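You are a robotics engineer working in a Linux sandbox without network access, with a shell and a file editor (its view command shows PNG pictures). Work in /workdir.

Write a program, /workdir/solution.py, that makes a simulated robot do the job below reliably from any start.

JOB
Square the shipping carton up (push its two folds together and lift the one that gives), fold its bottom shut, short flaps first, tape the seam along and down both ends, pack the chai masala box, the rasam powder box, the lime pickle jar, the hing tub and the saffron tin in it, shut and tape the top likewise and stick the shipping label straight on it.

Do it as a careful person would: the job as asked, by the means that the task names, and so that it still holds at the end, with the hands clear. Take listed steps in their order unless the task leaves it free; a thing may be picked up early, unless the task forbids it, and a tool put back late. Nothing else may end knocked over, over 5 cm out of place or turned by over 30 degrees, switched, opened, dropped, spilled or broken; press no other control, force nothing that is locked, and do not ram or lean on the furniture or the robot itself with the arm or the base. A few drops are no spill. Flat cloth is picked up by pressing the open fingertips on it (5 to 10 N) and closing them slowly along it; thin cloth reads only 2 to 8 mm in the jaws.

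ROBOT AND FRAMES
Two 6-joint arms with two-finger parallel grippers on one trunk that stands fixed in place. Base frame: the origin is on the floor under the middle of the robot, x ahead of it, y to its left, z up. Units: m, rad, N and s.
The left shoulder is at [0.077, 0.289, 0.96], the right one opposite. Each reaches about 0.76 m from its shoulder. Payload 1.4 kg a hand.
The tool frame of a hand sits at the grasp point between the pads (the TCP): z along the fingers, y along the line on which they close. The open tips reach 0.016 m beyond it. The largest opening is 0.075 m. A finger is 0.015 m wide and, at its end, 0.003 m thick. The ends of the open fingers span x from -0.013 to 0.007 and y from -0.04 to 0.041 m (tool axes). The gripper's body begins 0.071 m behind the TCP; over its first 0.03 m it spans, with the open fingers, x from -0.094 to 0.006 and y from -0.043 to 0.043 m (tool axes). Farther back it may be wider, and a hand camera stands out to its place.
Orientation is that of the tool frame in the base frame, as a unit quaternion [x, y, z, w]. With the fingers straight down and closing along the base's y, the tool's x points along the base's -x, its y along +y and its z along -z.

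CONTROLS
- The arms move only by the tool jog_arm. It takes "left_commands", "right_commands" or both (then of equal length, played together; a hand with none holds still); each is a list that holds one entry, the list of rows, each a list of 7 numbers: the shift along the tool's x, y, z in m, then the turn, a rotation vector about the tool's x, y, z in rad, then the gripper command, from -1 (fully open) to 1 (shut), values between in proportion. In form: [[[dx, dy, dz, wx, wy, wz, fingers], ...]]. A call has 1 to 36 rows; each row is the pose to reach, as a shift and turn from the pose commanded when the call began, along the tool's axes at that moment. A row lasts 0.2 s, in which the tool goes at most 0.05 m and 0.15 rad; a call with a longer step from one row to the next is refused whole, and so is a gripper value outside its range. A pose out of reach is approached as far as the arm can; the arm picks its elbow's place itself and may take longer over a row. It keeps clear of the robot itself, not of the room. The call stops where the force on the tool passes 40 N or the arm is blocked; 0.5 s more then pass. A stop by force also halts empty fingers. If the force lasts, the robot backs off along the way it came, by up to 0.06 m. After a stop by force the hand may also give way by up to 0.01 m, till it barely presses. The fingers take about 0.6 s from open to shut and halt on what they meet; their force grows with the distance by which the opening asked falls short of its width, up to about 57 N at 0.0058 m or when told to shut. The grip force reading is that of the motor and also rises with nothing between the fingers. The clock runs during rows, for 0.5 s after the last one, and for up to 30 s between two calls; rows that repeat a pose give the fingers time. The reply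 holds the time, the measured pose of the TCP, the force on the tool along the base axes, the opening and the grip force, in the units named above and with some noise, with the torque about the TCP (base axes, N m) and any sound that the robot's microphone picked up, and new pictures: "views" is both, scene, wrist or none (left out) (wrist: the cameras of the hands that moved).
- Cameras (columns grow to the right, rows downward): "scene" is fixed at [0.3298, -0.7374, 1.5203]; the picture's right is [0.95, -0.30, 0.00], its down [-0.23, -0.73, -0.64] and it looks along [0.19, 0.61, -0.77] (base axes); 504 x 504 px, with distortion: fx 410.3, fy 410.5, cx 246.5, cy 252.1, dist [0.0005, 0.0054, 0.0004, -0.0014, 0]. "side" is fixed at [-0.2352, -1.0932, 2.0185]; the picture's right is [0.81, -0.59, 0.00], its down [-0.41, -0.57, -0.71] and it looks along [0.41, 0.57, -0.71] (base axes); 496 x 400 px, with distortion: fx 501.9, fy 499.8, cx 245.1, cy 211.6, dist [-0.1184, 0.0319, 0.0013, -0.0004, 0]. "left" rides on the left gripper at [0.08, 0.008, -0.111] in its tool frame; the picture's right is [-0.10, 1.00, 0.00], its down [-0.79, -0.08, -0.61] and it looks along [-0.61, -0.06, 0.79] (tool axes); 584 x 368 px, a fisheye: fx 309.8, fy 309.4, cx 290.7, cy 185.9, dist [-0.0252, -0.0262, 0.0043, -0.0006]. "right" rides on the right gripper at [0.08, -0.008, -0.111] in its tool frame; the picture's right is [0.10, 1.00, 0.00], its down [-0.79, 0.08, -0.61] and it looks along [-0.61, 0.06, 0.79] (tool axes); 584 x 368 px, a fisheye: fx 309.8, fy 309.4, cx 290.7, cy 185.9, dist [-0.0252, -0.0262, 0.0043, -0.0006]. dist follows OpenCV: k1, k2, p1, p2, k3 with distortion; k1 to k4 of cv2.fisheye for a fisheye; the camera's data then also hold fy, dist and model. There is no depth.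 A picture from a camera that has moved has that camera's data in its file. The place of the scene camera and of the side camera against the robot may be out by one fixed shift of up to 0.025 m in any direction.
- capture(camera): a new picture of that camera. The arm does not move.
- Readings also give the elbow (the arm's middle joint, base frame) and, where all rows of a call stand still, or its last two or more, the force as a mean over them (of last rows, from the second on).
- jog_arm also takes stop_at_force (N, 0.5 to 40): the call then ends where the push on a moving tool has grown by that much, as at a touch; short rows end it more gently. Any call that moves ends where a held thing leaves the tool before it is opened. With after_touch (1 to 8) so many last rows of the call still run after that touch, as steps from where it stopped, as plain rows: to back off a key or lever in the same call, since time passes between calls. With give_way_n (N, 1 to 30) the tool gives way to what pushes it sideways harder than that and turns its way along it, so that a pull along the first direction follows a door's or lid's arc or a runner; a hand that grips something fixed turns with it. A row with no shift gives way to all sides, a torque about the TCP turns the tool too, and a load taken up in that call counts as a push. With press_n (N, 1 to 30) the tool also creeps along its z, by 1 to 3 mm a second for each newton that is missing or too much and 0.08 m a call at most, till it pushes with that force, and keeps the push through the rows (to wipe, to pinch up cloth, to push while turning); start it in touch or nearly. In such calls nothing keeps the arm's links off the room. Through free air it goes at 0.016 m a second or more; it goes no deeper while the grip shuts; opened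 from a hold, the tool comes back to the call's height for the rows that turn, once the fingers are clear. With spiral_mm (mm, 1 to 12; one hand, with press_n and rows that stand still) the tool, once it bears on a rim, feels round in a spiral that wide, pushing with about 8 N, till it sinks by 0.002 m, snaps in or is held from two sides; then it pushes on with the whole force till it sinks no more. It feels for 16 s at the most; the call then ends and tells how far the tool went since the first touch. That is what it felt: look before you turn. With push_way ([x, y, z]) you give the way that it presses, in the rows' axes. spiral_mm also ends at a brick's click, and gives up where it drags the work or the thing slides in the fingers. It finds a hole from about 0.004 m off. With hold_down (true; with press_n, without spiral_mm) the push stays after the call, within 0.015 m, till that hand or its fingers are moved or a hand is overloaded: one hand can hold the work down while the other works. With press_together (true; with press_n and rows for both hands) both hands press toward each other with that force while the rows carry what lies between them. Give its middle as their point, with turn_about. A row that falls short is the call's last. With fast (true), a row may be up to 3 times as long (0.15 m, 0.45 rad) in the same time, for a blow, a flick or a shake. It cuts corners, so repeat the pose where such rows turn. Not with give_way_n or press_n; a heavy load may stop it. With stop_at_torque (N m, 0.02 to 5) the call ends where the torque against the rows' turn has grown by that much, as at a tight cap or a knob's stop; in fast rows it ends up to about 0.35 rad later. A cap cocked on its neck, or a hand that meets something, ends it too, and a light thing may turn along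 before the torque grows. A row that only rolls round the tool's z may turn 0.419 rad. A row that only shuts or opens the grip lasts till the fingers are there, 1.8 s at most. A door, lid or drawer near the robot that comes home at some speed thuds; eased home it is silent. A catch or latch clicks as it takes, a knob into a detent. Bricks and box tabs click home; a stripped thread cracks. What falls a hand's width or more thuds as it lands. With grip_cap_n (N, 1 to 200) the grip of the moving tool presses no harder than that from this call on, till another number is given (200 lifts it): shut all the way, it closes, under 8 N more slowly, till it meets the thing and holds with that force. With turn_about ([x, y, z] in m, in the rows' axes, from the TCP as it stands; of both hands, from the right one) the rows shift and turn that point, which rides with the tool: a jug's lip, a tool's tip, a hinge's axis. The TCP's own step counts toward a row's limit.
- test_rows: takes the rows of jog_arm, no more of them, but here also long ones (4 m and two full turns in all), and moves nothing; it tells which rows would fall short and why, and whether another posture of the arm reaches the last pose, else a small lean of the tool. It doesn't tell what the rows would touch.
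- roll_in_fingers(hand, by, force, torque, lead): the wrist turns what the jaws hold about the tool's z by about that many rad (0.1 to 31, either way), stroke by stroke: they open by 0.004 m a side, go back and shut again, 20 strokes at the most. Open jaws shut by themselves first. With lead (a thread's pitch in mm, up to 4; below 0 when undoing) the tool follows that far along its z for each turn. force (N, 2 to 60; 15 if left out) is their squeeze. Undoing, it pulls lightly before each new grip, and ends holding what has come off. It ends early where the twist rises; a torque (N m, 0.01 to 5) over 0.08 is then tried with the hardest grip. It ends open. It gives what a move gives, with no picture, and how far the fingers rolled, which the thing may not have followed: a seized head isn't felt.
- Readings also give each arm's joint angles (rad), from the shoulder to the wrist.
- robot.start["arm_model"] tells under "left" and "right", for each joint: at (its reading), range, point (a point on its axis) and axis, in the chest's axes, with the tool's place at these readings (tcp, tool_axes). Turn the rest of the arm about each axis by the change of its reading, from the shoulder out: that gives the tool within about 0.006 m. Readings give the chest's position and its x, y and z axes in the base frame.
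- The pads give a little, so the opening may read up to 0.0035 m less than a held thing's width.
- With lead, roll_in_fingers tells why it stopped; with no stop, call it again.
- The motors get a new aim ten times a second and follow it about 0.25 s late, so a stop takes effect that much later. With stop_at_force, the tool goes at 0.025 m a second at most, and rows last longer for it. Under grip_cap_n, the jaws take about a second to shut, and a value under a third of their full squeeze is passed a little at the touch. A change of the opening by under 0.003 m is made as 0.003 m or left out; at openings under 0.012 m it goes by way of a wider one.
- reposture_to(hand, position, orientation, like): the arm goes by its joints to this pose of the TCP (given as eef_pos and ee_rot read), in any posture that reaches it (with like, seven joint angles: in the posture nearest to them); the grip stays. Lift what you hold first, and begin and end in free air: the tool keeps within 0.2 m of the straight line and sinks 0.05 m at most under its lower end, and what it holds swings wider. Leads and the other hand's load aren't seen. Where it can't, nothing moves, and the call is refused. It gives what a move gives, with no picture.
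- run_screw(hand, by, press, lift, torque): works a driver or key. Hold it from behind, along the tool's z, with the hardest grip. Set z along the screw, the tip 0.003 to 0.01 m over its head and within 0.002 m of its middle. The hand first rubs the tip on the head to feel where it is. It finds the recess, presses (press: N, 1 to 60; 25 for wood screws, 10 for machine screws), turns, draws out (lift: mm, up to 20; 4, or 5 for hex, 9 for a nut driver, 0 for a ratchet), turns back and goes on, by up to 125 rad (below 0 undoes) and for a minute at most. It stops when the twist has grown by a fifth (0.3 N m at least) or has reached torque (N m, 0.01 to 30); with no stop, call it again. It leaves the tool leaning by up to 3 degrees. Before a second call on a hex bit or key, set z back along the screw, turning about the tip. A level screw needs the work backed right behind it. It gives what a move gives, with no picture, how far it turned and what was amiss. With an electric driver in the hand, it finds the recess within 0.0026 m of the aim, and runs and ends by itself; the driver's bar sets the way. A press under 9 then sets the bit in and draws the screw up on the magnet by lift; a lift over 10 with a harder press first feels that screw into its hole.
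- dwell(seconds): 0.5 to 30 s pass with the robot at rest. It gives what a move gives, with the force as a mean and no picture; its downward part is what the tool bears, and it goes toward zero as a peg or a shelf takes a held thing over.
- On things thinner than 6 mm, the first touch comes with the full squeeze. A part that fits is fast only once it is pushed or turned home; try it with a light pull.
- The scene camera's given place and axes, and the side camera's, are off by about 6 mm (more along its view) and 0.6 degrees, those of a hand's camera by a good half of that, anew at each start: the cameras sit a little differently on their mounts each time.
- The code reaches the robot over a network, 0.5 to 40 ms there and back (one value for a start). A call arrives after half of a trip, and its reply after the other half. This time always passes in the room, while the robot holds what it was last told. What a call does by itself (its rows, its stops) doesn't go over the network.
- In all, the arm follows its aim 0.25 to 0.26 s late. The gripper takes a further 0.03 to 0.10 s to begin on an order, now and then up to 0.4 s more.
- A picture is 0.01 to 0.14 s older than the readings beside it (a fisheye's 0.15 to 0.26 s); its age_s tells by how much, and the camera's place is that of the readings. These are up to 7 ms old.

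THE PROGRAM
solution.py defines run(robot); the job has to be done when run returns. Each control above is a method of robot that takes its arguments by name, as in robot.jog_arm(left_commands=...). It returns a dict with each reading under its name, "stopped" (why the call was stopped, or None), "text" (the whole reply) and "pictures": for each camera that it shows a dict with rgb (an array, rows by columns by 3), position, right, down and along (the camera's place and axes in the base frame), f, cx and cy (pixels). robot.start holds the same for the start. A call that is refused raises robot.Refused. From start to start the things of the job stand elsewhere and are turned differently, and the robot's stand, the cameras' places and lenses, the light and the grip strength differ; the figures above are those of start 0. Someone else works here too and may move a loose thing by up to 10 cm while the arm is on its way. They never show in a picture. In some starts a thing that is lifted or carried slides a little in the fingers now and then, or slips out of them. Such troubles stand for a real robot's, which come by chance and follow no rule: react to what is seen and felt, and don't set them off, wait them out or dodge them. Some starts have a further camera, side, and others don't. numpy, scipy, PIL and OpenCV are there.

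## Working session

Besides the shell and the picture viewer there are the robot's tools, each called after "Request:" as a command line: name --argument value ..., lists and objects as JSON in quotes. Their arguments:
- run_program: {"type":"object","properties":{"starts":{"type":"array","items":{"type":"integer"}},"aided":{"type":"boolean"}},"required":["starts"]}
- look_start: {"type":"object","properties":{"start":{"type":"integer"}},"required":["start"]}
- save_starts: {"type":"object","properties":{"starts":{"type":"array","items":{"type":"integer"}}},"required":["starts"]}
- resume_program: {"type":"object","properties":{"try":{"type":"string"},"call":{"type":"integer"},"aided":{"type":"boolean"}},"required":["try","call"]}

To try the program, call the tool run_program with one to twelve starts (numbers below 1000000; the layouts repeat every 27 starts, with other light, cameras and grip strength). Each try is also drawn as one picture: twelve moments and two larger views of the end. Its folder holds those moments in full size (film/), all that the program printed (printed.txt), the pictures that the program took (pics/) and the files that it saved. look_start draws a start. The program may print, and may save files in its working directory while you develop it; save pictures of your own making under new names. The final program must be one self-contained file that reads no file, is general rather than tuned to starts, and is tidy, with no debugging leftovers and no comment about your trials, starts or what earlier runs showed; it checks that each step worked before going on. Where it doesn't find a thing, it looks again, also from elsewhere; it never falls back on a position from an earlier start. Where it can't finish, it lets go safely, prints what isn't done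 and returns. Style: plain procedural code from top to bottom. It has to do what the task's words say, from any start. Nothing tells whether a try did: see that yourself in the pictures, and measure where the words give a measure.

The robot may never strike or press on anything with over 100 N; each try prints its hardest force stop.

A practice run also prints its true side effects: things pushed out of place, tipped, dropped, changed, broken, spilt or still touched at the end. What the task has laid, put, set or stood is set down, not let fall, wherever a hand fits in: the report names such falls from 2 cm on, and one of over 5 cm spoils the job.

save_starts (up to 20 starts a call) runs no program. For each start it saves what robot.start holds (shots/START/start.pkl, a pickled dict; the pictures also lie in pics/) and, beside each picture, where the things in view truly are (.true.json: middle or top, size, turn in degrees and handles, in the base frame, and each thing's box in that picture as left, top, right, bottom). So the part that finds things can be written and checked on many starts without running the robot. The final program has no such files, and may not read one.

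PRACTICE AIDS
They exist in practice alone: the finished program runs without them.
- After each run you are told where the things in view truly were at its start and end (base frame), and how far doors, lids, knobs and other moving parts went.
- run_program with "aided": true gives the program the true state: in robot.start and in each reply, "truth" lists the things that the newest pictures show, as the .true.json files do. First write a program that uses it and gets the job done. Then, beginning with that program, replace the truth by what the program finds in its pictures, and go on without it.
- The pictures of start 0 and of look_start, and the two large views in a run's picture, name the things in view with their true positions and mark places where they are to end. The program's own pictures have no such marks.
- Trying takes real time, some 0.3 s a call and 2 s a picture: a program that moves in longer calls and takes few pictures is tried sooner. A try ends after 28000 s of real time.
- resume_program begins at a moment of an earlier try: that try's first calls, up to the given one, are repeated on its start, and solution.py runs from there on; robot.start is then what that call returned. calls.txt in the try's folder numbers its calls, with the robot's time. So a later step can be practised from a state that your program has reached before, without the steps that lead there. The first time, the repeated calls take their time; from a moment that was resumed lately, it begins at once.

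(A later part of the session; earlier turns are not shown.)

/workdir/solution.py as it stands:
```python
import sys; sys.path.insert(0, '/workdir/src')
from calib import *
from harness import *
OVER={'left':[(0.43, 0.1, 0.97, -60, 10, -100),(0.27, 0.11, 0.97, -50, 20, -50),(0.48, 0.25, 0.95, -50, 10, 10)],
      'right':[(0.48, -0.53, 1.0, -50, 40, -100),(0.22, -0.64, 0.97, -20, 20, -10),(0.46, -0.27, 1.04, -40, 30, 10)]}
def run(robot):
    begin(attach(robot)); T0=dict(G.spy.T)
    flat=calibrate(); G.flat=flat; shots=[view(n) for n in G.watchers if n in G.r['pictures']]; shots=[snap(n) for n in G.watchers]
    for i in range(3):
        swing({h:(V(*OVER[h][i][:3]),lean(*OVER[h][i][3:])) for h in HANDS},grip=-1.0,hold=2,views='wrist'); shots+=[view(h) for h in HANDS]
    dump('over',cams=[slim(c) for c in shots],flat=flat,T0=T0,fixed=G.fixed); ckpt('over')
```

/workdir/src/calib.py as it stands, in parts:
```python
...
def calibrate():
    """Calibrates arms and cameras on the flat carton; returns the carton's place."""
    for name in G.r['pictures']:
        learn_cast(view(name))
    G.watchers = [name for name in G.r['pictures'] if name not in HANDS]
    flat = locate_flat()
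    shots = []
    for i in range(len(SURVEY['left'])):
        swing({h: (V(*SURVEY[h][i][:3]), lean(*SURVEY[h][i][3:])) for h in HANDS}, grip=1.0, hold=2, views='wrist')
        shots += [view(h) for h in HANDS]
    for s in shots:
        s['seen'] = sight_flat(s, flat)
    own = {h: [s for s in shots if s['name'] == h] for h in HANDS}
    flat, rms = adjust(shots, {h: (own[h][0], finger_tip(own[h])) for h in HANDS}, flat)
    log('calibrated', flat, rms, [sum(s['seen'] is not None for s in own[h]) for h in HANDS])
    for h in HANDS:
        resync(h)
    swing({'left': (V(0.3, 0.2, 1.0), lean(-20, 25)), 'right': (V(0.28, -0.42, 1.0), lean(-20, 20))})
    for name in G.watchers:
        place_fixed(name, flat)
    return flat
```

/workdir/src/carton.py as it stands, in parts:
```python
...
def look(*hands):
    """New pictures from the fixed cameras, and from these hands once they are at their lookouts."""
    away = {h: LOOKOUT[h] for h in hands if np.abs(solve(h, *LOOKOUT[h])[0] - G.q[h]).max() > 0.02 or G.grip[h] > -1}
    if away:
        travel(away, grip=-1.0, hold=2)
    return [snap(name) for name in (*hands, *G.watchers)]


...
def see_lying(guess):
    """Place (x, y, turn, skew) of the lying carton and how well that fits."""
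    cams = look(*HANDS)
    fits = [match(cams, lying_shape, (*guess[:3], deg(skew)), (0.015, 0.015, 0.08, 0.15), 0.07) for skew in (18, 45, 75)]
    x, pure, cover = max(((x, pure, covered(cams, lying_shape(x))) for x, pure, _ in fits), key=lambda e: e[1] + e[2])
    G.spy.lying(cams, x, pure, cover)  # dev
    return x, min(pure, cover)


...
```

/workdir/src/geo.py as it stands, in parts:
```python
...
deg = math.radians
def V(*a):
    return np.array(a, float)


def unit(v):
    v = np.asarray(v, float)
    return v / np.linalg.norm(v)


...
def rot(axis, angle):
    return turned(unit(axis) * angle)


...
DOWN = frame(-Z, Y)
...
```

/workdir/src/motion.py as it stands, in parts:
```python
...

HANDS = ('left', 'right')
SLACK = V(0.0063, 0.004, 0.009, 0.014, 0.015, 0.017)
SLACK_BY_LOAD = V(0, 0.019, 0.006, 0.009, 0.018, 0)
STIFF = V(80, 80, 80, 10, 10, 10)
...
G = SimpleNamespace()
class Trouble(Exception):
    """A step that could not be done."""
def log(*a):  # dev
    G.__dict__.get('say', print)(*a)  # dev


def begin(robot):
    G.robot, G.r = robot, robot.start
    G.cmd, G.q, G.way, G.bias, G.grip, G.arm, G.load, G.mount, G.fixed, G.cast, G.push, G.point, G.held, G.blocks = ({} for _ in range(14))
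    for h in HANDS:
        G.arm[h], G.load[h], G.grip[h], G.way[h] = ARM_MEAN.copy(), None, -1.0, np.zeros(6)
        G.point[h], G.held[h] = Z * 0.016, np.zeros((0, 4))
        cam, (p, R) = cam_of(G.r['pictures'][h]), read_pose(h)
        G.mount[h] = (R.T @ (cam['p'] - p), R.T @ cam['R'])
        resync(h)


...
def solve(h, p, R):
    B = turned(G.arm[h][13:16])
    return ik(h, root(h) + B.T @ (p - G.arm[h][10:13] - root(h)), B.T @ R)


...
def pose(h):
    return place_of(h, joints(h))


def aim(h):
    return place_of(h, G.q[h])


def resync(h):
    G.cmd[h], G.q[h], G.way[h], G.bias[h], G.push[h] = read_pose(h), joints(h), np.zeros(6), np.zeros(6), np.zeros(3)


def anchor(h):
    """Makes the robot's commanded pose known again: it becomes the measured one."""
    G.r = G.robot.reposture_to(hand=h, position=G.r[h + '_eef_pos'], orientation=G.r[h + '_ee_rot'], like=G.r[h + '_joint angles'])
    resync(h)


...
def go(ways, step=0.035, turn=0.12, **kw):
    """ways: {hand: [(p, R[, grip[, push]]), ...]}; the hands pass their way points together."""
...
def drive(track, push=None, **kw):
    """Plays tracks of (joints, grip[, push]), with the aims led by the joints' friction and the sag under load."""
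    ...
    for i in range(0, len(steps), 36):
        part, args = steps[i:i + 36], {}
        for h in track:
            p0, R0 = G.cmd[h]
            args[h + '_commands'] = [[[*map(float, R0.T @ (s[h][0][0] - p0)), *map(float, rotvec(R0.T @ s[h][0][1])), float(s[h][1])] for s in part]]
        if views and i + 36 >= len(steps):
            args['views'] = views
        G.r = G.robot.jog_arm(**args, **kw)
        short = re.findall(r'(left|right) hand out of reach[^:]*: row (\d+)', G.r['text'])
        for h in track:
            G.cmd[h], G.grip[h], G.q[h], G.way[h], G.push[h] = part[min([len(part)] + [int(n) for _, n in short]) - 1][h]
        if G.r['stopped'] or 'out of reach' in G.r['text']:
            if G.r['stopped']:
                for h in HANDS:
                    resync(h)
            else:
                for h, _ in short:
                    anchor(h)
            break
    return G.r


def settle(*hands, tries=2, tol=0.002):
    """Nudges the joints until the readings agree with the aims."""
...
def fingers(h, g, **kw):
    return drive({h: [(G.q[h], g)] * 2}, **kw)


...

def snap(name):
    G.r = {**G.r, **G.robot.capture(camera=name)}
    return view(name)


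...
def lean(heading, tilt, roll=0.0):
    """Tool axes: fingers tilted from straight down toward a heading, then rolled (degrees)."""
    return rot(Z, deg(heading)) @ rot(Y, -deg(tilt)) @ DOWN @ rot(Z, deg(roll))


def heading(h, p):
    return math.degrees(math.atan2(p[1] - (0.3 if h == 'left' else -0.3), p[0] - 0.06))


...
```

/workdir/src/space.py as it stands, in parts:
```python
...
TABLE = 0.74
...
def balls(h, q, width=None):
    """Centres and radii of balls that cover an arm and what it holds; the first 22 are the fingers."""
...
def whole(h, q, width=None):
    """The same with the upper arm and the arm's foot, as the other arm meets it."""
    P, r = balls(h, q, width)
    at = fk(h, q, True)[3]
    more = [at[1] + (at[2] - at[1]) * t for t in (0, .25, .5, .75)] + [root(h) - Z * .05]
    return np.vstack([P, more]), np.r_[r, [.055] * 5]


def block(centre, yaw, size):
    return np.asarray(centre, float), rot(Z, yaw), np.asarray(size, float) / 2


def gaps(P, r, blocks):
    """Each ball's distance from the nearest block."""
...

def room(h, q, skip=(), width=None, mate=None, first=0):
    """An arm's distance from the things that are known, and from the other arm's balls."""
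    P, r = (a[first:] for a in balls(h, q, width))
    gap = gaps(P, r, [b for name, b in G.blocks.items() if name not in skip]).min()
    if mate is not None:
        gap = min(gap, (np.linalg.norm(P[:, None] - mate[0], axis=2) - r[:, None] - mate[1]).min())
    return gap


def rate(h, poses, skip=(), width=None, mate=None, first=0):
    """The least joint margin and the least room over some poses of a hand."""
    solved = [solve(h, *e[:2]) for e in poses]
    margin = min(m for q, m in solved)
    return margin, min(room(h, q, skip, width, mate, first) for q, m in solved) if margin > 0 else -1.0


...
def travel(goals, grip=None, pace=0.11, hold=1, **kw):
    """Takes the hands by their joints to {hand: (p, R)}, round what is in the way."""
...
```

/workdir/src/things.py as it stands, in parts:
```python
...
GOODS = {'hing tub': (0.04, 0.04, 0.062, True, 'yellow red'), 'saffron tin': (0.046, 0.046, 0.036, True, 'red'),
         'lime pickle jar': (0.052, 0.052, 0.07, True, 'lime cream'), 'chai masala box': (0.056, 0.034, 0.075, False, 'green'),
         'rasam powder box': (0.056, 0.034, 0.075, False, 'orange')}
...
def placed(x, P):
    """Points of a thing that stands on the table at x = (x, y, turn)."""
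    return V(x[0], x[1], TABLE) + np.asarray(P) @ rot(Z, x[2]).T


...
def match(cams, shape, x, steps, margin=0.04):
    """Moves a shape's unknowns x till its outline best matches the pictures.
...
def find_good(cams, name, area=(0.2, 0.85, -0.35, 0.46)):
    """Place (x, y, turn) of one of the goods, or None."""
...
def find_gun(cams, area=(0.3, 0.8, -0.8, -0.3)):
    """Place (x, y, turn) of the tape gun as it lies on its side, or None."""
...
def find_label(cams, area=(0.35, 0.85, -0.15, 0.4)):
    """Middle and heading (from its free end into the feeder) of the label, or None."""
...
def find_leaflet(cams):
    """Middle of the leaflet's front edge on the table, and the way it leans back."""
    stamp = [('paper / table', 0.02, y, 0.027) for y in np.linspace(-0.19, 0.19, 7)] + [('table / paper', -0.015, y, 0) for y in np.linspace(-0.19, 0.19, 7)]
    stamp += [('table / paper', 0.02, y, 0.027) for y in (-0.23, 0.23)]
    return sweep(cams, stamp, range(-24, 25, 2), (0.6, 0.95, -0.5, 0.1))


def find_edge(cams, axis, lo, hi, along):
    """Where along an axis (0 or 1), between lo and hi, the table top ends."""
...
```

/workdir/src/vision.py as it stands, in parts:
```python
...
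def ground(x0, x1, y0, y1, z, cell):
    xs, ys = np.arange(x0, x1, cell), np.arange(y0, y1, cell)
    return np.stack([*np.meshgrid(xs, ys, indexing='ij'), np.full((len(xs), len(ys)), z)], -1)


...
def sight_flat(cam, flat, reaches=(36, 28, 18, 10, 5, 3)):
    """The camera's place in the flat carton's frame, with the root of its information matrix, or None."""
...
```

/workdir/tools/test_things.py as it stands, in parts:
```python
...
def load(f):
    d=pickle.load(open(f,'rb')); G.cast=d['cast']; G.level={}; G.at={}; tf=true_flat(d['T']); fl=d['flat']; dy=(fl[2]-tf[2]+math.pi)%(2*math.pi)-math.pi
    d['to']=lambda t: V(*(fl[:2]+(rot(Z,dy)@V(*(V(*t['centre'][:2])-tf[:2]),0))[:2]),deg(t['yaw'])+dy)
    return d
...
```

```bash
cd /workdir; grep -v '^import sys' runs/044_start5/solution.py; cut -c1-200 runs/044_start5/printed.txt | head -40; echo; grep -v '^import sys' runs/062_start5/solution.py;  grep -v '^import sys' runs/036_start5/solution.py | head -12; cut -c1-200 runs/036_start5/printed.txt | head -16
```

```text
from folding import *
def run(robot):
    restore(robot,'036_start5','stand'); world5()
    crease_short(V(.44,-.14,0)); ckpt('crease')
    fold_short(); ckpt('short')
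    fold_long(); print(tube()); ckpt('shut')
[ 0.482  -0.1695  0.927 ] -0.032909924374955886 -0.3665191429188092
[51 153s] pinch back B=-6 back T=1 back wall=102 front B=1 left B=0 right B=1 right T=1 right wall=78 carton:[0.385, -0.114, 0.876] yaw -100.0 tilt 90
[51 153s]  r p [ 0.44  -0.259  0.99 ] err [ 7. -2. -2.] rot [-0.6  0.1 -0.8] F [4.9, -0.5, 3.9] w 0.0027 58.8
[52 156s] 45 back B=-6 back wall=88 front B=1 front T=1 left B=0 right B=56 right T=1 right wall=92 carton:[0.364, -0.138, 0.876] yaw -94.0 tilt 90
[52 156s]  r p [ 0.439 -0.205  0.96 ] err [ 7.  4. -9.] rot [ 3.2  0.1 -1.8] F [-4.0, -5.8, 5.0] w 0.0027 59.4
[53 160s] free back B=-6 back wall=88 front B=1 left B=0 left wall=92 right B=26 right T=1 right wall=92 carton:[0.36, -0.139, 0.876] yaw -94.0 tilt 90
[53 160s]  r p [ 0.441 -0.208  1.053] err [ 8. -1.  1.] rot [-0.3 -0.6 -1. ] F [-4.3, -3.6, -2.7] w 0.0375 0.0
[ 0.4475 -0.1415  0.927 ] -0.06165017063925909 0.03316125578789236
[57 167s] pinch back B=-6 back T=0 back wall=91 front B=1 left B=0 left T=-0 left wall=89 right B=26 carton:[0.354, -0.142, 0.876] yaw -89.0 tilt 90
[57 167s]  r p [ 0.443 -0.018  0.994] err [11.  3.  2.] rot [ 1.1 -0.6 -1.3] F [5.1, 4.4, 7.5] w 0.0024 59.0
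[58 171s] 45 back B=-6 back wall=92 front B=1 left B=54 left T=-0 left wall=88 right B=26 right wall=88 carton:[0.353, -0.142, 0.877] yaw -89.0 tilt 90
[58 171s]  r p [ 0.44  -0.075  0.965] err [ 8. -5. -4.] rot [-3.5  1.3 -2.8] F [-0.1, 2.2, 16.7] w 0.0027 59.5
[59 174s] free back B=-6 back wall=92 front B=1 left B=25 left T=-0 left wall=88 right B=26 right wall=88 carton:[0.357, -0.141, 0.876] yaw -88.0 tilt 90
[59 174s]  r p [ 0.441 -0.07   1.05 ] err [ 9.  2. -2.] rot [-0.1  0.  -0.7] F [-0.8, 1.4, -3.0] w 0.0375 0.1
== ckpt crease call 59
[ 0.4435 -0.142   0.927 ] 0.02868065795522626 -0.04363323129985824
[63 185s] free back B=-6 back wall=92 front B=-0 left B=55 left T=-0 left wall=88 right B=49 right wall=88 carton:[0.361, -0.143, 0.876] yaw -88.0 tilt 90
[63 185s]  l p [ 0.439 -0.039  0.988] err [ 4. -2. -7.] rot [1.  0.1 0.4] F [0.9, -2.9, -1.3] w 0.0 45.5
[63 185s]  r p [ 0.452 -0.249  0.995] err [ 6. -0. -1.] rot [-0.7 -0.2 -1.1] F [-5.6, 3.6, -0.8] w 0.0 45.0
== ckpt short call 63
[ 0.448 -0.144  0.927] 0.024585209369860073 -0.04188790204786401
[67 191s] pinch back B=-2 back wall=91 front B=-0 left B=55 left wall=89 right B=49 right T=1 right wall=89 carton:[0.364, -0.151, 0.876] yaw -88.0 tilt 90
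[67 191s]  l p [ 0.54  -0.039  0.985] err [ 5. -2. -7.] rot [ 0.8 -0.1  0.9] F [-4.8, -0.2, 3.1] w 0.0032 8.0
[68 197s] bridge back B=-2 back T=0 back wall=88 front B=-0 front T=0 left B=88 left T=-0 left wall=92 right B=82 carton:[0.368, -0.164, 0.876] yaw -86.0 tilt 90
[68 197s]  r p [ 0.423 -0.07   0.944] err [2. 6. 3.] rot [-0.8  1.3 -0.4] F [-2.4, 2.4, 8.9] w 0.0 45.3
[69 200s] 45 back B=45 back T=-1 back wall=88 front B=-1 front T=3 left B=89 left T=-0 left wall=92 right B=84 carton:[0.366, -0.164, 0.876] yaw -84.0 tilt 90
[69 200s]  l p [ 0.492 -0.039  0.964] err [  5.  -1. -11.] rot [1.1 3.  2.2] F [6.5, -4.5, 5.0] w 0.0043 13.6
[70 202s] unbridge back B=48 back T=-1 back wall=88 front B=-1 left B=89 left T=-0 left wall=92 right B=85 carton:[0.364, -0.169, 0.879] yaw -84.0 tilt 90
[70 202s]  r p [ 0.429 -0.095  1.056] err [ 7.  2. -1.] rot [ 0.  -0.2 -0.4] F [-0.2, 0.9, -2.2] w 0.0 45.7
[71 204s] 58 back B=56 back T=-1 back wall=88 front B=-1 left B=89 left T=-0 left wall=92 right B=86 carton:[0.361, -0.164, 0.88] yaw -85.0 tilt 90
[71 204s]  l p [ 0.481 -0.039  0.957] err [  1.  -1. -12.] rot [0.9 2.6 1.2] F [1.0, -0.7, 6.5] w 0.0038 12.1
[73 212s] on back B=58 back wall=88 front B=-1 left B=89 left T=-0 left wall=92 right B=86 right wall=92 carton:[0.358, -0.159, 0.876] yaw -87.0 tilt 90
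[73 212s]  r p [ 0.502 -0.224  0.968] err [13. -1. -0.] rot [-0.9 -1.9 -0.9] F [4.7, -0.3, 3.5] w 0.0 45.5
[74 214s] left off back B=29 back wall=88 front B=-1 left B=88 left T=-0 left wall=92 right B=81 right T=0 right wall=92 carton:[0.33, -0.1, 0.876] yaw -90.0 tilt 86
[74 214s]  l p [0.481 0.021 0.982] err [  1.  -1. -11.] rot [1.6 1.5 0.7] F [3.7, -3.4, -1.4] w 0.0227 0.5
[75 216s] far shut back B=29 back T=-1 back wall=88 front B=-1 left B=88 left wall=92 right B=81 right T=0 right wall=92 carton:[0.33, -0.1, 0.876] yaw -90.0 tilt 86
[75 216s]  r p [ 0.468 -0.243  0.905] err [-13. -19. -36.] rot [-7.7  6.4 -2.5] F [-1.5, -0.1, 1.2] w 0.0 44.9
[ 0.4165 -0.096   0.934 ] 0.004098337709848648 0.03665191429188082
[79 224s] 52 back B=19 back wall=90 front B=20 left B=82 left wall=90 right B=82 right T=0 right wall=90 carton:[0.385, -0.109, 0.921] yaw -84.0 tilt 104
[79 224s]  l p [0.423 0.007 1.006] err [43. -3. 34.] rot [ -3.9 -21.8   3.9] F [-1.2, 3.9, 10.2] w 0.003 59.2

from taping import *
def run(robot):
    restore(robot,'058_start5','turned'); S=Seam(*G.box); gunfix(); carry_gun('right',G.g,.36)
    S=strip(S); G.box=(S.c,S.psi); ckpt('taped')
    S=turn_box(S,(.45,-.12),0); G.box=(S.c,S.psi)
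    go({'left':[S.stop(.03),S.stop(.04,0,.08)],'right':[S.roller(-.16,-.055,85),S.roller(-.17,.03,85)]},step=.015)
    gun_down((V(.52,-.56,.769),rot(Z,deg(40)))); ckpt('down'); angles()
from folding import *
def run(robot):
    restore(robot,'021_start5','sq'); world5()
    G.blocks['carton']=block((.476,-.126,.825),deg(2),(.272,.3,.17))
    travel({'left': (V(0.3, 0.2, 1.05), lean(-20, 35))})
    raise_by_flap('right',V(.609,-.147,.745),deg(2),.183,.16,V(.335,-.2,.74),0,55,45,28,-10,-90)
    c,psi=tube(); print(c,psi); ckpt('stand')
    G.blocks['carton']=block(c-Z*.051,psi,(.19,.31,.272))
    at=lambda ph,M=.3,**k:{h:short_push(h,c,psi,ph,M,a=42,pitch=-22,dv=-.02*SIDE[h],**k) for h in HANDS}
    def run(L,tag,**kw):
        both(L,step=.01,views='scene',**kw); angles(tag)
        for h in HANDS: report(h)
margins [np.float64(0.53), np.float64(0.65), np.float64(0.38), np.float64(0.49)]
[41 133s] pinch r p [ 0.376 -0.149  0.954] err [10.  4.  7.] rot [ 0.8 -1.7 -1.7] F [0.2, -0.2, -1.9] w 0.0041 12.9
[41 133s] pinch back B=-21 back T=0 back wall=114 front B=1 left B=0 left wall=66 right B=-0 right T=1 right wall=66 carton:[0.467, -0.084, 0.753] yaw -90.0 tilt 7
[42 136s]  r p [ 0.264 -0.191  1.027] err [ 9.  6. -2.] rot [ 0.8 -0.1 -0.7] F [0.9, -0.5, -2.5] w 0.0032 8.4
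[42 136s] 42 back B=-12 back T=0 back wall=112 front B=1 left B=0 left wall=68 right B=-0 right wall=68 carton:[0.269, -0.133, 0.811] yaw -91.0 tilt 32
[43 139s]  r p [ 0.363 -0.195  1.033] err [ 5.  2. -1.] rot [-0.3 -0.3 -0.7] F [-3.6, -1.9, -2.9] w 0.0305 0.1
[43 139s] 62 back B=-9 back T=0 back wall=111 front B=1 left B=0 left wall=69 right B=-0 right wall=69 carton:[0.291, -0.134, 0.84] yaw -91.0 tilt 48
[44 142s]  r p [ 0.497 -0.197  0.996] err [9. 0. 3.] rot [-0.2 -1.  -0.8] F [-5.3, -2.4, -2.0] w 0.0524 0.3
[44 142s] 88 back B=-5 back T=0 back wall=112 front B=1 left B=0 left wall=68 right B=-0 right T=1 right wall=68 carton:[0.359, -0.135, 0.874] yaw -91.0 tilt 80
[45 144s] free back B=-5 back T=0 back wall=112 front B=1 left B=0 left wall=68 right B=-0 right T=1 right wall=68 carton:[0.382, -0.136, 0.876] yaw -91.0 tilt 89
[ 0.477 -0.169  0.928] -0.03277514440407581
== ckpt stand call 47
[49 150s] near back B=-6 back wall=109 front B=1 left B=0 left T=-0 left wall=71 right B=-0 right wall=71 carton:[0.401, -0.141, 0.876] yaw -92.0 tilt 90
[49 150s]  l p [ 0.461 -0.014  0.989] err [ 5. -2. -6.] rot [1.  0.1 0.8] F [-5.0, 3.5, -3.3] w 0.0 45.2
[49 150s]  r p [ 0.489 -0.327  0.995] err [ 3. -2.  0.] rot [-0.5  0.3 -0.9] F [4.9, -3.4, 2.8] w 0.0 43.5
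[50 152s] 30 back B=-6 back wall=138 front B=-2 left B=4 left T=-0 left wall=42 right B=4 right wall=42 carton:[0.393, -0.168, 0.876] yaw -47.0 tilt 90
```

```bash
cd /workdir; cut -c1-170 runs/049_start5/printed.txt | grep -v '^\s*$' | head -50; python3 - <<'E'
import json,glob
f=sorted(glob.glob('/workdir/runs/071_start5/pics/*scene.true.json'))[-1:]
print(f)
for x in json.load(open(f[0]))['things'] if f else []: print(x)
E
```

```text
[ 0.448 -0.144  0.927] 0.024585209369860073 -0.04188790204786401
[67 192s] pinch l p [ 0.533 -0.039  0.985] err [ 3. -3. -3.] rot [ 0.4 -0.4  0.2] F [4.7, -2.8, 0.7] w 0.0027 58.9
[69 198s] bridge back B=1 back wall=88 front B=-0 front T=-0 left B=79 left T=-0 left wall=92 right B=82 carton:[0.363, -0.161, 0.876] yaw -87.0 tilt 90
[69 198s]  r p [ 0.421 -0.069  0.959] err [ 2. 11. 18.] rot [3.  0.1 1.4] F [-1.6, 5.2, 11.0] w 0.0 44.9
[70 201s] bent back B=45 back wall=88 front B=-0 front T=0 left B=90 left T=-0 left wall=92 right B=91 carton:[0.363, -0.165, 0.876] yaw -86.0 tilt 90
[70 201s]  l p [ 0.494 -0.043  0.964] err [ 3. -6. -9.] rot [1.  1.4 2. ] F [5.2, -7.0, 3.7] w 0.0027 59.4
[71 204s] unbridge back B=46 back T=0 back wall=88 front B=-0 left B=89 left T=-0 left wall=92 right B=85 carton:[0.36, -0.165, 0.876] yaw -87.0 tilt 90
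[71 204s]  r p [ 0.428 -0.105  1.036] err [ 7.  2. -1.] rot [-0.1 -0.2 -0.6] F [0.8, 1.8, -1.8] w 0.0 45.6
[72 206s] 64 back B=64 back wall=88 front B=-0 left B=89 left T=-0 left wall=92 right B=87 right wall=92 carton:[0.354, -0.156, 0.877] yaw -88.0 tilt 90
[72 206s]  l p [ 0.477 -0.041  0.949] err [ 1. -3. -4.] rot [0.5 1.4 0.6] F [1.6, -1.4, 6.5] w 0.0027 58.9
[72 206s]  r p [ 0.484 -0.121  1.014] err [ 6.  1. -3.] rot [-0.1  0.1 -0.7] F [-6.8, 2.0, -1.1] w 0.0 45.5
[75 209s] bar back B=68 back wall=88 front B=-0 left B=89 left T=-0 left wall=92 right B=88 right wall=92 carton:[0.355, -0.156, 0.876] yaw -88.0 tilt 90
[75 209s]  r p [ 0.478 -0.124  0.997] err [ 1. -2. 20.] rot [ 0.3 -0.8 -0.1] F [-2.8, 0.4, 15.7] w 0.0 45.4
[76 211s] left off back B=87 back wall=88 front B=-0 left B=90 left T=-0 left wall=92 right B=90 right wall=92 carton:[0.358, -0.154, 0.88] yaw -89.0 tilt 90
[76 211s]  l p [0.477 0.021 0.958] err [ 2. -1. -8.] rot [1.3 0.5 0.8] F [3.3, -1.9, -1.8] w 0.0127 0.1
[77 213s] far shut back B=90 back wall=88 front B=-0 left B=90 left T=-0 left wall=92 right B=90 right wall=92 carton:[0.36, -0.15, 0.876] yaw -89.0 tilt 90
[77 213s]  r p [ 0.481 -0.123  0.965] err [-2. -1. 16.] rot [-0.5  0.3 -0.3] F [-3.6, 1.2, 19.2] w 0.0 45.5
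[ 0.4465 -0.1455  0.927 ] 0.020573228603026256 0.03490658503988659
== ckpt far call 79
[81 220s] pinch l p [ 0.363 -0.046  0.978] err [ 4. -4. -7.] rot [1.3 0.2 1.5] F [1.4, 0.0, 2.7] w 0.0027 58.7
[82 223s] bent back B=90 back wall=88 front B=51 left B=90 left T=-0 left wall=92 right B=90 right wall=92 carton:[0.362, -0.15, 0.876] yaw -89.0 tilt 90
[82 223s]  l p [ 0.406 -0.047  0.958] err [ 1. -6. -6.] rot [ 0.3 -2.5 -0.2] F [-4.0, 0.0, 4.4] w 0.0027 58.6
[83 226s] lifted back B=53 back wall=89 front B=52 left B=88 left T=-0 left wall=91 right B=88 right wall=91 carton:[0.362, -0.149, 0.877] yaw -89.0 tilt 90
[83 226s]  r p [ 0.453 -0.125  1.027] err [ 6. -0.  0.] rot [-0.1 -0.4 -0. ] F [5.4, -0.6, 0.6] w 0.0 45.7
[87 230s] bar back B=70 back wall=90 front B=69 left B=89 left T=-0 left wall=90 right B=89 right wall=90 carton:[0.365, -0.145, 0.876] yaw -88.0 tilt 90
[87 230s]  r p [ 0.446 -0.125  0.994] err [-1. -1. 17.] rot [-0.4  0.6 -0.6] F [-3.6, 0.5, 20.9] w 0.0 45.4
[88 233s] left off back B=90 back wall=90 front B=90 left B=90 left T=-0 left wall=90 right B=90 right wall=90 carton:[0.363, -0.144, 0.881] yaw -86.0 tilt 90
[88 233s]  l p [0.413 0.018 0.961] err [ 3. -1. -3.] rot [1.1 0.  0.9] F [-0.9, -1.9, -2.7] w 0.013 0.0
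[89 234s] down back B=90 back wall=90 front B=90 left B=90 left T=-0 left wall=90 right B=90 right wall=90 carton:[0.363, -0.142, 0.879] yaw -86.0 tilt 90
[89 234s]  r p [ 0.448 -0.123  0.961] err [ 3.  2. 13.] rot [-2.5 -0.  -0.5] F [0.8, 3.8, 27.3] w 0.0 45.1
[ 0.45   -0.1365  0.9305] 0.07393903765794041 -0.008726646259971648
   stopped: stopped in row 7 (left hand): the arm was blocked (hand on something outside); the commanded pose is now the measured one []
[93 242s] hold back B=89 back wall=90 front B=90 left B=90 left T=-0 left wall=90 right B=90 right wall=90 carton:[0.364, -0.139, 0.876] yaw -86.0 tilt 90
[93 242s]  l p [ 0.444 -0.043  0.943] err [ 1.  1. -1.] rot [-0.1 -0.1 -0.1] F [0.5, -0.5, 2.9] w 0.0751 0.0
[94 245s] right off back B=79 back wall=90 front B=80 front T=-1 left B=89 left T=-0 left wall=90 right B=89 carton:[0.364, -0.139, 0.876] yaw -86.0 tilt 90
[94 245s]  r p [ 0.447 -0.132  1.138] err [ 2. -8. 91.] rot [11.4 -7.4 -1. ] F [0.7, 1.7, -2.9] w 0.0 45.5
(array([ 0.4488, -0.1338,  0.927 ]), 0.06981317007977318, -0.008726646259971648)
== ckpt shut call 96
[]
```

```bash
cd /workdir; for r in 074 064 073; do echo "## $r"; cut -c1-150 runs/${r}_start5/printed.txt | grep -v '^\s*$' | grep -v 'back B\|back T\|carton:' | head -48; done; cut -c1-200 runs/067_start5/printed.txt | grep -v ' [lr] p \['
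```

```text
## 074
[ 0.427 -0.13   0.843] 0.8086497862079113
[340 719s]  l p [ 0.466 -0.054  0.83 ] err [-1.  2. -2.] rot [1.4 0.6 0.6] F [-5.3, 3.3, 13.5] w 0.0751 3.2
[ 0.4265 -0.13    0.843 ] 0.8114792046882006
   note 343 ['heard: rip']
[343] on wall [  -5. -124.  -65.] [11.5, -6.5, -2.7]
   note 344 ['heard: rip, snap, rip']
[344] wall [  -5. -122.  -23.] [6.6, -7.2, -8.1]
[345] ease [  -5. -134.  -15.] [-5.2, 1.0, -6.9]
   note 346 ['heard: rip, rip, rip']
[346] corner [-2.  1. 11.] [4.1, 0.1, 7.4]
   note 347 ['heard: rip, rip, rip']
[347] top [ -0. 114.  13.] [2.3, -4.2, 6.0]
   gun  true-model (gun axes) mm [ 2. -2. -2.] tilt 91 90.8 yaw -45.0 -43.6 pitch 43 handle [93. 21.  2.]
[348] over [-10. 146. -25.] [0.8, 0.3, -1.6]
   gun  true-model (gun axes) mm [ 2. -6. -4.] tilt 90 89.6 yaw -44.0 -44.0 pitch 41 handle [94. 20.  1.]
   note 349 ['heard: rip']
[349] on wall 2 [-14. 129. -23.] [-8.2, 9.9, -5.9]
   note 350 ['heard: rip, snap, rip']
[350] down [-14. 128. -67.] [-7.6, 4.6, -1.6]
[351] ease [ -3. 144. -66.] [3.3, -5.3, -3.3]
   note 352 ['heard: snap']
[352] off [ -1. 161.  88.] [-0.7, 0.6, -8.0]
[355] back [ -10. -145.   40.] [-4.8, 0.3, -8.5]
   gun put {'centre': [0.528, -0.562, 0.769], 'size': [0.307, 0.125, 0.058], 'yaw': 44.0, 'tilt': 0, 'foot_top_z': [0.74, 0.798], 'handles': [[0.472, 
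{'name': 'shipping label', 'centre': [0.603, 0.14, 0.815], 'size': [0.076, 0.114, 0.0], 'yaw': -90.0, 'tilt': 0, 'foot_top_z': [0.814, 0.816]}
== ckpt ttaped call 372
## 064
   note 148 ['heard: rip']
[148] edge [ -1. 113.  13.] [1.6, -2.1, 4.4]
[149] over [ -4. 138. -12.] [0.2, -0.3, -1.5]
   gun  true-model (gun axes) mm [-0. -6. -4.] tilt 92 92.2 yaw -29.0 -29.1 pitch 38 handle [93. 20.  1.]
[150] on wall 2 [  0. 135. -12.] [-2.7, 5.9, -1.3]
[151] on wall 2 [ -0. 134. -12.] [-4.6, 6.1, -2.0]
   note 152 ['heard: rip']
[152] on wall 2 [ -2. 130. -11.] [-7.2, 6.9, -3.9]
[153] on wall 2 [ -6. 123. -10.] [-9.5, 8.1, -2.8]
   gun  true-model (gun axes) mm [-3. -8. -6.] tilt 91 90.7 yaw -29.0 -29.6 pitch 36 handle [93. 18. -2.]
   note 154 ['heard: rip']
[154] down [ -5. 122. -55.] [-9.9, 3.4, -1.0]
[155] ease [  4. 135. -53.] [2.8, -4.0, -6.4]
   note 156 ['heard: snap']
[156] off [ -0. 158. 101.] [-2.8, -2.5, -8.6]
[159] back [  -4. -147.   38.] [-5.2, 1.0, -8.5]
## 073
[311 668s] grip r p [ 0.503 -0.61   0.765] err [ 2. -2. -1.] rot [-0.9 -0.4  0.2] F [-2.6, 0.9, 4.0] w 0.0219 58.7
   gun lift true-model (gun axes) mm [-1. -0.  1.] tilt 2 1.5 yaw 39.0 39.3 pitch 1 handle [93. 16.  6.]
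   gun up true-model (gun axes) mm [8. 1. 9.] tilt 87 90.4 yaw -117.0 -80.3 pitch 85 handle [94. 18.  6.]
   gun hover true-model (gun axes) mm [ 8. -0.  8.] tilt 88 90.7 yaw -115.0 -77.3 pitch 86 handle [94. 18.  5.]
   note 320 ['heard: rip, rip, rip']
[320] tack [ 6.  4. 19.] [-2.4, -4.3, 3.8]
   gun  true-model (gun axes) mm [6. 2. 6.] tilt 88 91.1 yaw -116.0 -62.7 pitch 87 handle [94. 18.  5.]
   note 321 ['heard: snap']
[321] off [  -3. -171.   57.] [3.6, 0.1, -0.2]
   gun  true-model (gun axes) mm [7. 1. 8.] tilt 86 89.3 yaw -124.0 -94.7 pitch 85 handle [93. 18.  5.]
[322 690s]  l p [ 0.386 -0.02   0.915] err [-1. -1.  3.] rot [-1.5  0.2 -1.1] F [-0.9, 0.1, -2.0] w 0.0745 0.1
== ckpt ttack call 322
   gun left true-model (gun axes) mm [7. 1. 9.] tilt 87 89.8 yaw -120.0 -87.5 pitch 85 handle [93. 18.  6.]
[330 706s]  l p [ 0.322 -0.035  0.809] err [-4. -3. -1.] rot [-0.3  0.2 -1.7] F [-4.7, 5.7, 3.6] w 0.0745 0.2
[330 706s]  r p [ 0.563 -0.195  0.977] err [-1. -5. -6.] rot [-0.3  0.6 -1.3] F [-5.3, -0.9, -5.8] w 0.0219 58.9
[ 0.545  -0.0059  0.843 ] 46.0
   gun  true-model (gun axes) mm [ 6.  2. 11.] tilt 86 89.4 yaw -73.0 -42.8 pitch 85 handle [93. 18.  6.]
== ckpt tturned call 332
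[173 409s] clamped front B=90 front T=1 left B=90 left T=-0 left wall=90 right B=90 right T=0 right wall=90 carton:[0.361, -0.114, 0.877] yaw -86.0 tilt 90
[174 411s] up front B=90 front T=1 left B=90 left T=-0 left wall=90 right B=90 right T=0 right wall=90 carton:[0.369, -0.135, 0.916] yaw -81.0 tilt 104
[175 413s] lifted back B=90 front B=90 front T=1 left B=90 left T=-0 left wall=90 right B=90 right T=0 right wall=90 carton:[0.471, -0.12, 0.93] yaw -80.0 tilt 150
[176 416s] 45 back B=90 front B=90 front T=1 left B=90 left T=-0 left wall=90 right B=90 right T=0 right wall=90 carton:[0.479, -0.119, 0.923] yaw -85.0 tilt 135
[177 418s] 85 front B=90 front T=1 left B=90 left T=-0 left wall=90 right B=90 right T=0 right wall=90 carton:[0.488, -0.122, 0.914] yaw -87.0 tilt 127
[178 422s] down back B=90 front B=90 front T=1 left B=90 left T=-0 left wall=90 right B=90 right T=0 right wall=90 carton:[0.494, -0.122, 0.794] yaw -86.0 tilt 90
[179 424s] free front B=90 front T=1 left B=90 left T=-0 left wall=90 right B=90 right T=0 right wall=90 carton:[0.495, -0.12, 0.792] yaw -86.0 tilt 90
[ 0.4075 -0.126   0.792 ] 0.061398141812496636
== ckpt up call 181
```

```bash
cd /workdir/src && python3 - <<'E'
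import re
def sub(f,a,b,n=1):
    s=open(f).read(); assert s.count(a)>=1,(f,a); open(f,'w').write(s.replace(a,b,n))
sub('motion.py',"""    G.cmd, G.q, G.way, G.bias, G.grip, G.arm, G.load, G.mount, G.fixed, G.cast, G.push, G.point, G.held, G.blocks = ({} for _ in range(14))
""","""    G.cmd, G.q, G.way, G.bias, G.grip, G.arm, G.load, G.mount, G.push, G.point, G.held, G.empty = ({} for _ in range(12))
    G.fixed, G.cast, G.level, G.blocks, G.at = ({} for _ in range(5))
    G.box = SimpleNamespace(flaps={})
""")
sub('motion.py',"""            if G.r['stopped']:
                for h in HANDS:
                    resync(h)
            else:
                for h, _ in short:
                    anchor(h)
            break
    return G.r
""","""            reply, pressing = G.r, {h: [(G.q[h], G.grip[h], G.push[h])] * 2 for h in HANDS if h not in track and G.push[h].any()}
            for h in HANDS if reply['stopped'] else ():
                resync(h)
            for h, _ in () if reply['stopped'] else short:
                anchor(h)
            if pressing and reply['stopped']:
                drive(pressing)
            return reply
    return G.r


def together(steps, **kw):
    \"\"\"Both hands go through steps of {hand: way point}.\"\"\"
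    return go({h: [s[h] for s in steps] for h in HANDS}, **kw)
""")
sub('motion.py',"""        short = re.findall""","""        G.heard += G.r['text']
        short = re.findall""")
sub('motion.py',"""    G.robot, G.r = robot, robot.start
""","""    G.robot, G.r, G.heard = robot, robot.start, ''
""")
sub('motion.py',"""def snap(name):""","""def fingertip(h):
    p, R = pose(h)
    return p + R @ G.point[h]


def lag(h):
    return pose(h)[0] - aim(h)[0]


def snap(name):""")
sub('motion.py',"""HANDS = ('left', 'right')
""","""HANDS = ('left', 'right')
SIDE = {'left': 1.0, 'right': -1.0}
""")
sub('space.py',"""def rate(h, poses, skip=(), width=None, mate=None, first=0):
    \"\"\"The least joint margin and the least room over some poses of a hand.\"\"\"
    solved = [solve(h, *e[:2]) for e in poses]
    margin = min(m for q, m in solved)
    return margin, min(room(h, q, skip, width, mate, first) for q, m in solved) if margin > 0 else -1.0
""","""def merit(h, poses, touch=(), skip=(), width=None):
    \"\"\"Above zero if some poses are all in reach and clear, up to 0.025 with ease. The fingers may touch some things; others are skipped.\"\"\"
    solved = [solve(h, *e[:2]) for e in poses]
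    ease = min(0.025, (min(m for q, m in solved) - 0.06) * 0.08)
    for q, _ in solved if ease > 0 else ():
        P, r = balls(h, q, width)
        gap = gaps(P, r, [b for name, b in G.blocks.items() if name not in skip and name not in touch])
        ease = min(ease, gap.min(), gaps(P[22:], r[22:], [G.blocks[name] for name in touch if name in G.blocks]).min())
    return ease
""")
sub('space.py',"""def room(h, q, skip=(), width=None, mate=None, first=0):""","""def room(h, q, skip=(), width=None, mate=None):""")
sub('space.py',"""    P, r = (a[first:] for a in balls(h, q, width))""","""    P, r = balls(h, q, width)""")
sub('calib.py',"""    for s in shots:
        s['seen'] = sight_flat(s, flat)""","""    G.empty = {h: G.r[h + '_grasp_force'] for h in HANDS}
    for s in shots:
        s['seen'] = sight_flat(s, flat)""")
sub('calib.py',"""    log('calibrated', flat, rms, [sum(s['seen'] is not None for s in own[h]) for h in HANDS])""","""    log('calibrated', flat, rms, [sum(s['seen'] is not None for s in own[h]) for h in HANDS], G.empty)  # dev
    G.spy.framed(flat)  # dev""")
sub('carton.py',"for skew in (18, 45, 75)]","for skew in (-18, -45, -75)]")
E
cat > scene.py <<'E'
from carton import *

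# Poses (place, heading, tilt, roll) from which the hands look over the table, and shifts of them for a second and third look.
OVERVIEW = {'left': [(0.43, 0.1, 0.97, -60, 10, -100), (0.27, 0.11, 0.97, -50, 20, -50), (0.48, 0.25, 0.95, -50, 10, 10)],
            'right': [(0.48, -0.53, 1.0, -50, 40, -100), (0.22, -0.64, 0.97, -20, 20, -10), (0.46, -0.27, 1.04, -40, 30, 10)]}
ELSEWHERE = (V(0, 0, 0), V(0.04, -0.03, 0.01), V(0.02, 0.04, -0.02))


def note(name, x):
    """Records where a thing stands on the table, also as an obstacle."""
    G.at[name] = x
    if name in GOODS:
        a, b, high, is_round, _ = GOODS[name]
        G.blocks[name] = block(placed(x, Z * high / 2), x[2], (a - 0.004 * is_round, b - 0.004 * is_round, high))
    elif name == 'gun':
        G.blocks['gun'] = block(placed(x, V(0.07, 0, 0.029)), x[2], (0.17, 0.125, 0.058))
        G.blocks['handle'] = block(placed(x, V(-0.085, -0.019, 0.023)), x[2], (0.14, 0.022, 0.046))
    elif name == 'label':
        G.blocks['feeder'] = block(placed(x, V(0.026, 0, 0.0375)), x[2], (0.12, 0.118, 0.075))
        G.blocks['label'] = block(placed(x, Z * 0.073), x[2], (0.114, 0.076, 0.004))
    elif name == 'leaflet':
        A = rot(Z, x[2]) @ rot(Y, -math.atan2(0.265, 0.193))
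        G.blocks['leaflet'] = (placed(x, V(0, 0, 0)) + A @ V(0.164, 0, -0.03), A, V(0.164, 0.22, 0.035))


def overview(hands, attempt):
    cams = []
    for i in range(3):
        travel({h: (V(*OVERVIEW[h][i][:3]) + ELSEWHERE[attempt], lean(*OVERVIEW[h][i][3:])) for h in hands}, grip=-1.0, hold=2)
        cams += [snap(h) for h in hands]
    return cams + [snap(name) for name in G.watchers]


def spot_thing(cams, name):
    return find_gun(cams) if name == 'gun' else find_label(cams) if name == 'label' else find_good(cams, name)


def find(name, first=0):
    """Looks the table over for a thing, and again from elsewhere."""
    for attempt in range(first, len(ELSEWHERE)):
        x = spot_thing(overview(['right' if name == 'gun' else 'left'], attempt), name)
        if x is not None:
            note(name, x)
            return x
    raise Trouble(f'the {name} is not to be seen')


def furnish(front, left, right):
    G.table = (front, left, right)
    G.blocks['table'] = block(((front + 1) / 2, (left + right) / 2, TABLE - 0.04), 0, (1 - front, left - right, 0.08))


def survey():
    """Finds the table's edges and everything on it."""
    G.blocks.update(wall=block((0.5, 0.46, 1), 0, (2, 0.1, 2)), stand=block((0, 0, 0.68), 0, (0.32, 0.9, 0.41)), mast=block((-0.02, 0, 1.2), 0, (0.1, 0.1, 0.7)))
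    cams = overview(HANDS, 0)
    furnish(find_edge(cams, 0, 0.22, 0.40, (-0.72, 0.32)), find_edge(cams, 1, 0.52, 0.3, (0.36, 0.8)), find_edge(cams, 1, -0.95, -0.65, (0.36, 0.8)))
    note('leaflet', find_leaflet(cams))
    for name in ('gun', *GOODS, 'label'):
        x = spot_thing(cams, name)
        note(name, find(name, 1) if x is None else x)
        G.spy.thing(name)  # dev
E
cat > handling.py <<'E'
from scene import *

# The tape gun's frame: x to its nose, y to the top of its roll, z up as it lies.
ROLLER = V(0.1415, -0.0505, 0)
GUN_BALLS = np.array([(x, -0.019, 0, 0.017) for x in (-0.14, -0.11, -0.08, -0.05, -0.02)] +
                     [(0.039 + 0.028 * math.cos(a), 0.008 + 0.028 * math.sin(a), z, 0.026) for a in np.arange(6) * math.pi / 3 for z in (-0.006, 0.006)] +
                     [(0.1415, -0.0505, z, 0.012) for z in (-0.018, 0, 0.018)] + [(0.105, -0.03, z, 0.018) for z in (-0.012, 0.012)])


def grip_for(width):
    return max(-1.0, 1 - width / 0.0375)


def unload(h):
    G.load[h], G.point[h], G.held[h] = None, Z * 0.016, np.zeros((0, 4))


def good_pose(name, x, turn, tilt, back=0.0):
    """The left hand's pose for holding one of the goods near its top, or backed off from there."""
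    R = lean(turn, tilt)
    return placed(x, Z * (GOODS[name][2] - 0.012)) + unit(Z - R[:, 2] / 2) * back, R


def grasps(name, x, tilts, narrow=False):
    """Ways to take one of the goods at x, the easiest first: (merit, heading, tilt, width)."""
    a, b, _, is_round, _ = GOODS[name]
    ways = [(t, a) for t in range(-150, 91, 15)] if is_round else [(math.degrees(x[2]) + 90 * k, (b, a)[k % 2]) for k in range(0, 4, 2 if narrow else 1)]
    rated = [(merit('left', [good_pose(name, x, turn, tilt, back) for back in (0, 0.055)], ('table',), (name,), min(0.075, width + 0.022))
              - 1e-4 * i - 2e-5 * abs((turn - heading('left', x) + 180) % 360 - 180), turn, tilt, width) for turn, width in ways for i, tilt in enumerate(tilts)]
    return sorted((e for e in rated if e[0] > 0), reverse=True)


def good_balls(name, R, turn):
    a, b, high, _, _ = GOODS[name]
    r = min(b, high) / 2
    return np.array([(*(V(x * math.cos(turn), x * math.sin(turn), z - high + 0.012) @ R), b / 2) for x in ((b - a) / 2, (a - b) / 2) for z in (r, high - r)])


def pick(name, choose):
    """Takes one of the goods by the grasp that choose(place) gives; returns that grasp, or None where it gives none."""
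    for _ in range(6):
        x = G.at[name]
        grasp = choose(x)
        if grasp is None:
            return None
        _, turn, tilt, width = grasp
        travel({'left': good_pose(name, x, turn, tilt, 0.055)}, grip=grip_for(width + 0.024))
        settle('left')
        seen = find_good([snap(n) for n in ('left', *G.watchers)], name, (x[0] - 0.02, x[0] + 0.02, x[1] - 0.02, x[1] + 0.02))
        if seen is None or np.linalg.norm((seen - x)[:2]) > 0.02:
            find(name)
            continue
        twist = 0.0 if GOODS[name][3] else (seen[2] - x[2] + math.pi / 2) % math.pi - math.pi / 2
        note(name, V(*seen[:2], x[2] + twist))
        G.spy.thing(name)  # dev
        if abs(twist) > deg(20):
            continue
        x, turn = G.at[name], turn + math.degrees(twist)
        go({'left': [good_pose(name, x, turn, tilt, back) for back in (0.045, 0)]}, step=0.012)
        settle('left')
        if lag('left')[2] < 0.008:
            fingers('left', 1.0, grip_cap_n=25)
            go({'left': [(aim('left')[0] + Z * 0.02, aim('left')[1])]}, step=0.012)
            log('   gripped', name, G.r['left_width'], width)  # dev
            if abs(G.r['left_width'] - width + 0.001) < 0.005:
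                del G.blocks[name]
                G.held['left'], G.load['left'] = good_balls(name, lean(turn, tilt), x[2]), (0.1, np.zeros(3))
                G.carried = (name, x[2] - deg(turn), tilt, width)
                return G.carried
            go({'left': [good_pose(name, x, turn, tilt)]}, step=0.012)
        fingers('left', grip_for(width + 0.024), grip_cap_n=200)
        go({'left': [good_pose(name, x, turn, tilt, 0.06)]}, step=0.02)
        find(name)
    raise Trouble(f'the {name} could not be picked up')


def put(way, out):
    """Carries what the left hand holds along a way that ends where it is to stand, lets go and leaves by another."""
    name, twist, _, width = G.carried
    travel({'left': way[0]})
    settle('left')
    go({'left': way[1:] + [(way[-1][0] + Z * 0.012, way[-1][1])][:0]}, step=0.015) if False else None
    go({'left': way[1:-1] + [(way[-1][0] + Z * 0.012, way[-1][1])]}, step=0.015)
    settle('left')
    go({'left': [(way[-1][0] - Z * 0.003, way[-1][1])] * 2}, step=0.006)
    kept = G.r['left_width'] > width - 0.008
    log('   put', name, G.r['left_width'], (lag('left') * 1000).round())  # dev
    unload('left')
    G.carried = None
    fingers('left', grip_for(width + 0.012), grip_cap_n=200)
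    go({'left': [(way[-1][0] + Z * 0.025, way[-1][1])] + out}, step=0.02)
    y = way[-1][1][:, 1]
    note(name, V(*way[-1][0][:2], math.atan2(-y[0], y[1]) + twist))
    return kept


def free_places(name):
    """Places on the left of the table, clear of the work, where one of the goods could stand; the roomiest first."""
    P = ground(G.table[0] + 0.045, 0.62, 0.16, min(G.table[1] - 0.045, 0.34), TABLE + 0.03, 0.02).reshape(-1, 3)
    gap = gaps(P, 0.03, [b for n, b in G.blocks.items() if n not in ('table', name)])
    order = np.argsort(0.03 * np.linalg.norm(P[:, :2] - (0.45, 0.25), axis=1) - np.minimum(gap, 0.06))
    return [P[i, :2] for i in order if gap[i] > 0.015]


def park(name, tilts=(), narrow=False):
    """Sets one of the goods aside, where it can later be taken with one of some tilts. Returns whether there was a way."""
    def choose(x):
        for grasp in grasps(name, x, (20, 10, 30, 0, 40, 50))[:6]:
            for place in free_places(name)[:25]:
                for turn in heading('left', place) + V(0, -30, 30, -60, 60, -90, 90):
                    G.aside = (V(*place, x[2] + deg(turn - grasp[1])), turn)
                    poses = [good_pose(name, G.aside[0], turn, grasp[2], back) for back in (0, 0.055)]
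                    if merit('left', poses, ('table',), (name,), grasp[3] + 0.02) > 0.01 and (not tilts or grasps(name, G.aside[0], tilts, narrow)):
                        return grasp
        return None
    if not pick(name, choose):
        return False
    p, R = good_pose(name, *G.aside, G.carried[2])
    if not put([(p + Z * 0.04, R), (p, R)], [good_pose(name, *G.aside, G.carried[2], 0.06)]):
        find(name)
    return True


def gun_grasp(tilt, flipped):
    """The right hand's pose on the handle in the gun's frame; flipped, its camera is toward the nose."""
    return V(-0.052, -0.019, -0.003), rot(Y, -deg(tilt)) @ DOWN @ rot(Z, math.pi * flipped)


WORK_GRASP = gun_grasp(30, True)


def on_gun(x, grasp, up=0.0):
    return placed(x, grasp[0] + Z * (0.029 + up)), rot(Z, x[2]) @ grasp[1]


def gun_ease(x, grasp):
    return merit('right', [on_gun(x, grasp, up) for up in (0, 0.07)], ('table',), ('gun', 'handle', 'carton'), 0.05)


def carry_gun(grasp):
    p, R = G.grasp = grasp
    G.load['right'], G.point['right'] = (0.36, R.T @ (V(0.02, -0.005, 0) - p)), R.T @ (ROLLER - p)
    G.held['right'] = np.column_stack([(GUN_BALLS[:, :3] - p) @ R, GUN_BALLS[:, 3]])


def take_gun(choose):
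    """Takes the gun by the grasp that choose(place) gives; returns whether it gave one."""
    for _ in range(6):
        x = G.at['gun']
        grasp = choose(x)
        if grasp is None:
            return False
        travel({'right': on_gun(x, grasp, 0.07)}, grip=-0.4)
        settle('right')
        seen, pure, full = match([snap(n) for n in ('right', *G.watchers)], gun_shape, x, (0.006, 0.006, 0.06), 0.03)
        log('   gun at hover', (seen - x).round(3), pure, full)  # dev
        if pure < 0.8 or full < 0.4 or np.linalg.norm((seen - x) * (1, 1, 0.1)) > 0.025:
            find('gun')
            continue
        note('gun', seen)
        G.spy.thing('gun')  # dev
        go({'right': [on_gun(seen, grasp, up) for up in (0.05, 0)]}, step=0.015)
        settle('right')
        if lag('right')[2] < 0.008:
            fingers('right', 1.0)
            log('   gripped gun', G.r['right_width'], G.r['right_grasp_force'])  # dev
            if abs(G.r['right_width'] - 0.0215) < 0.004:
                del G.blocks['gun'], G.blocks['handle']
                carry_gun(grasp)
                go({'right': [on_gun(seen, grasp, 0.03)] * 2}, step=0.01)
                return True
            fingers('right', -0.4)
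        go({'right': [on_gun(seen, grasp, 0.07)]})
        find('gun')
    raise Trouble('the tape gun could not be picked up')


def lay_gun(x):
    travel({'right': on_gun(x, G.grasp, 0.03)}, pace=0.08)
    settle('right')
    go({'right': [on_gun(x, G.grasp, 0.004)]}, step=0.01)
    unload('right')
    go({'right': [on_gun(x, G.grasp)] * 2})
    fingers('right', -0.4)
    go({'right': [on_gun(x, G.grasp, 0.07)]})
    note('gun', x)
    G.spy.thing('gun')  # dev


def move_gun(goal):
    """Lays the gun elsewhere; returns where it was."""
    def choose(x):
        ways = [gun_grasp(tilt, flipped) for flipped in (False, True) for tilt in (15, 25, 5, 35, 45)]
        return max(ways, key=lambda g: min(gun_ease(x, g), gun_ease(goal, g)))
    take_gun(choose)
    was = G.at['gun']
    lay_gun(goal)
    return was


def fetch_gun():
    """Takes the gun as it is held for taping."""
    for _ in range(3):
        if take_gun(lambda x: WORK_GRASP if gun_ease(x, WORK_GRASP) > 0 else None):
            return
        move_gun(G.rack)
    raise Trouble('the tape gun lies out of reach')
E
python3 - <<'E'
s=open('/workdir/src/handling.py').read()
s=s.replace("    go({'left': way[1:] + [(way[-1][0] + Z * 0.012, way[-1][1])][:0]}, step=0.015) if False else None\n","")
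open('/workdir/src/handling.py','w').write(s)
E
```

```text
(no output)
```

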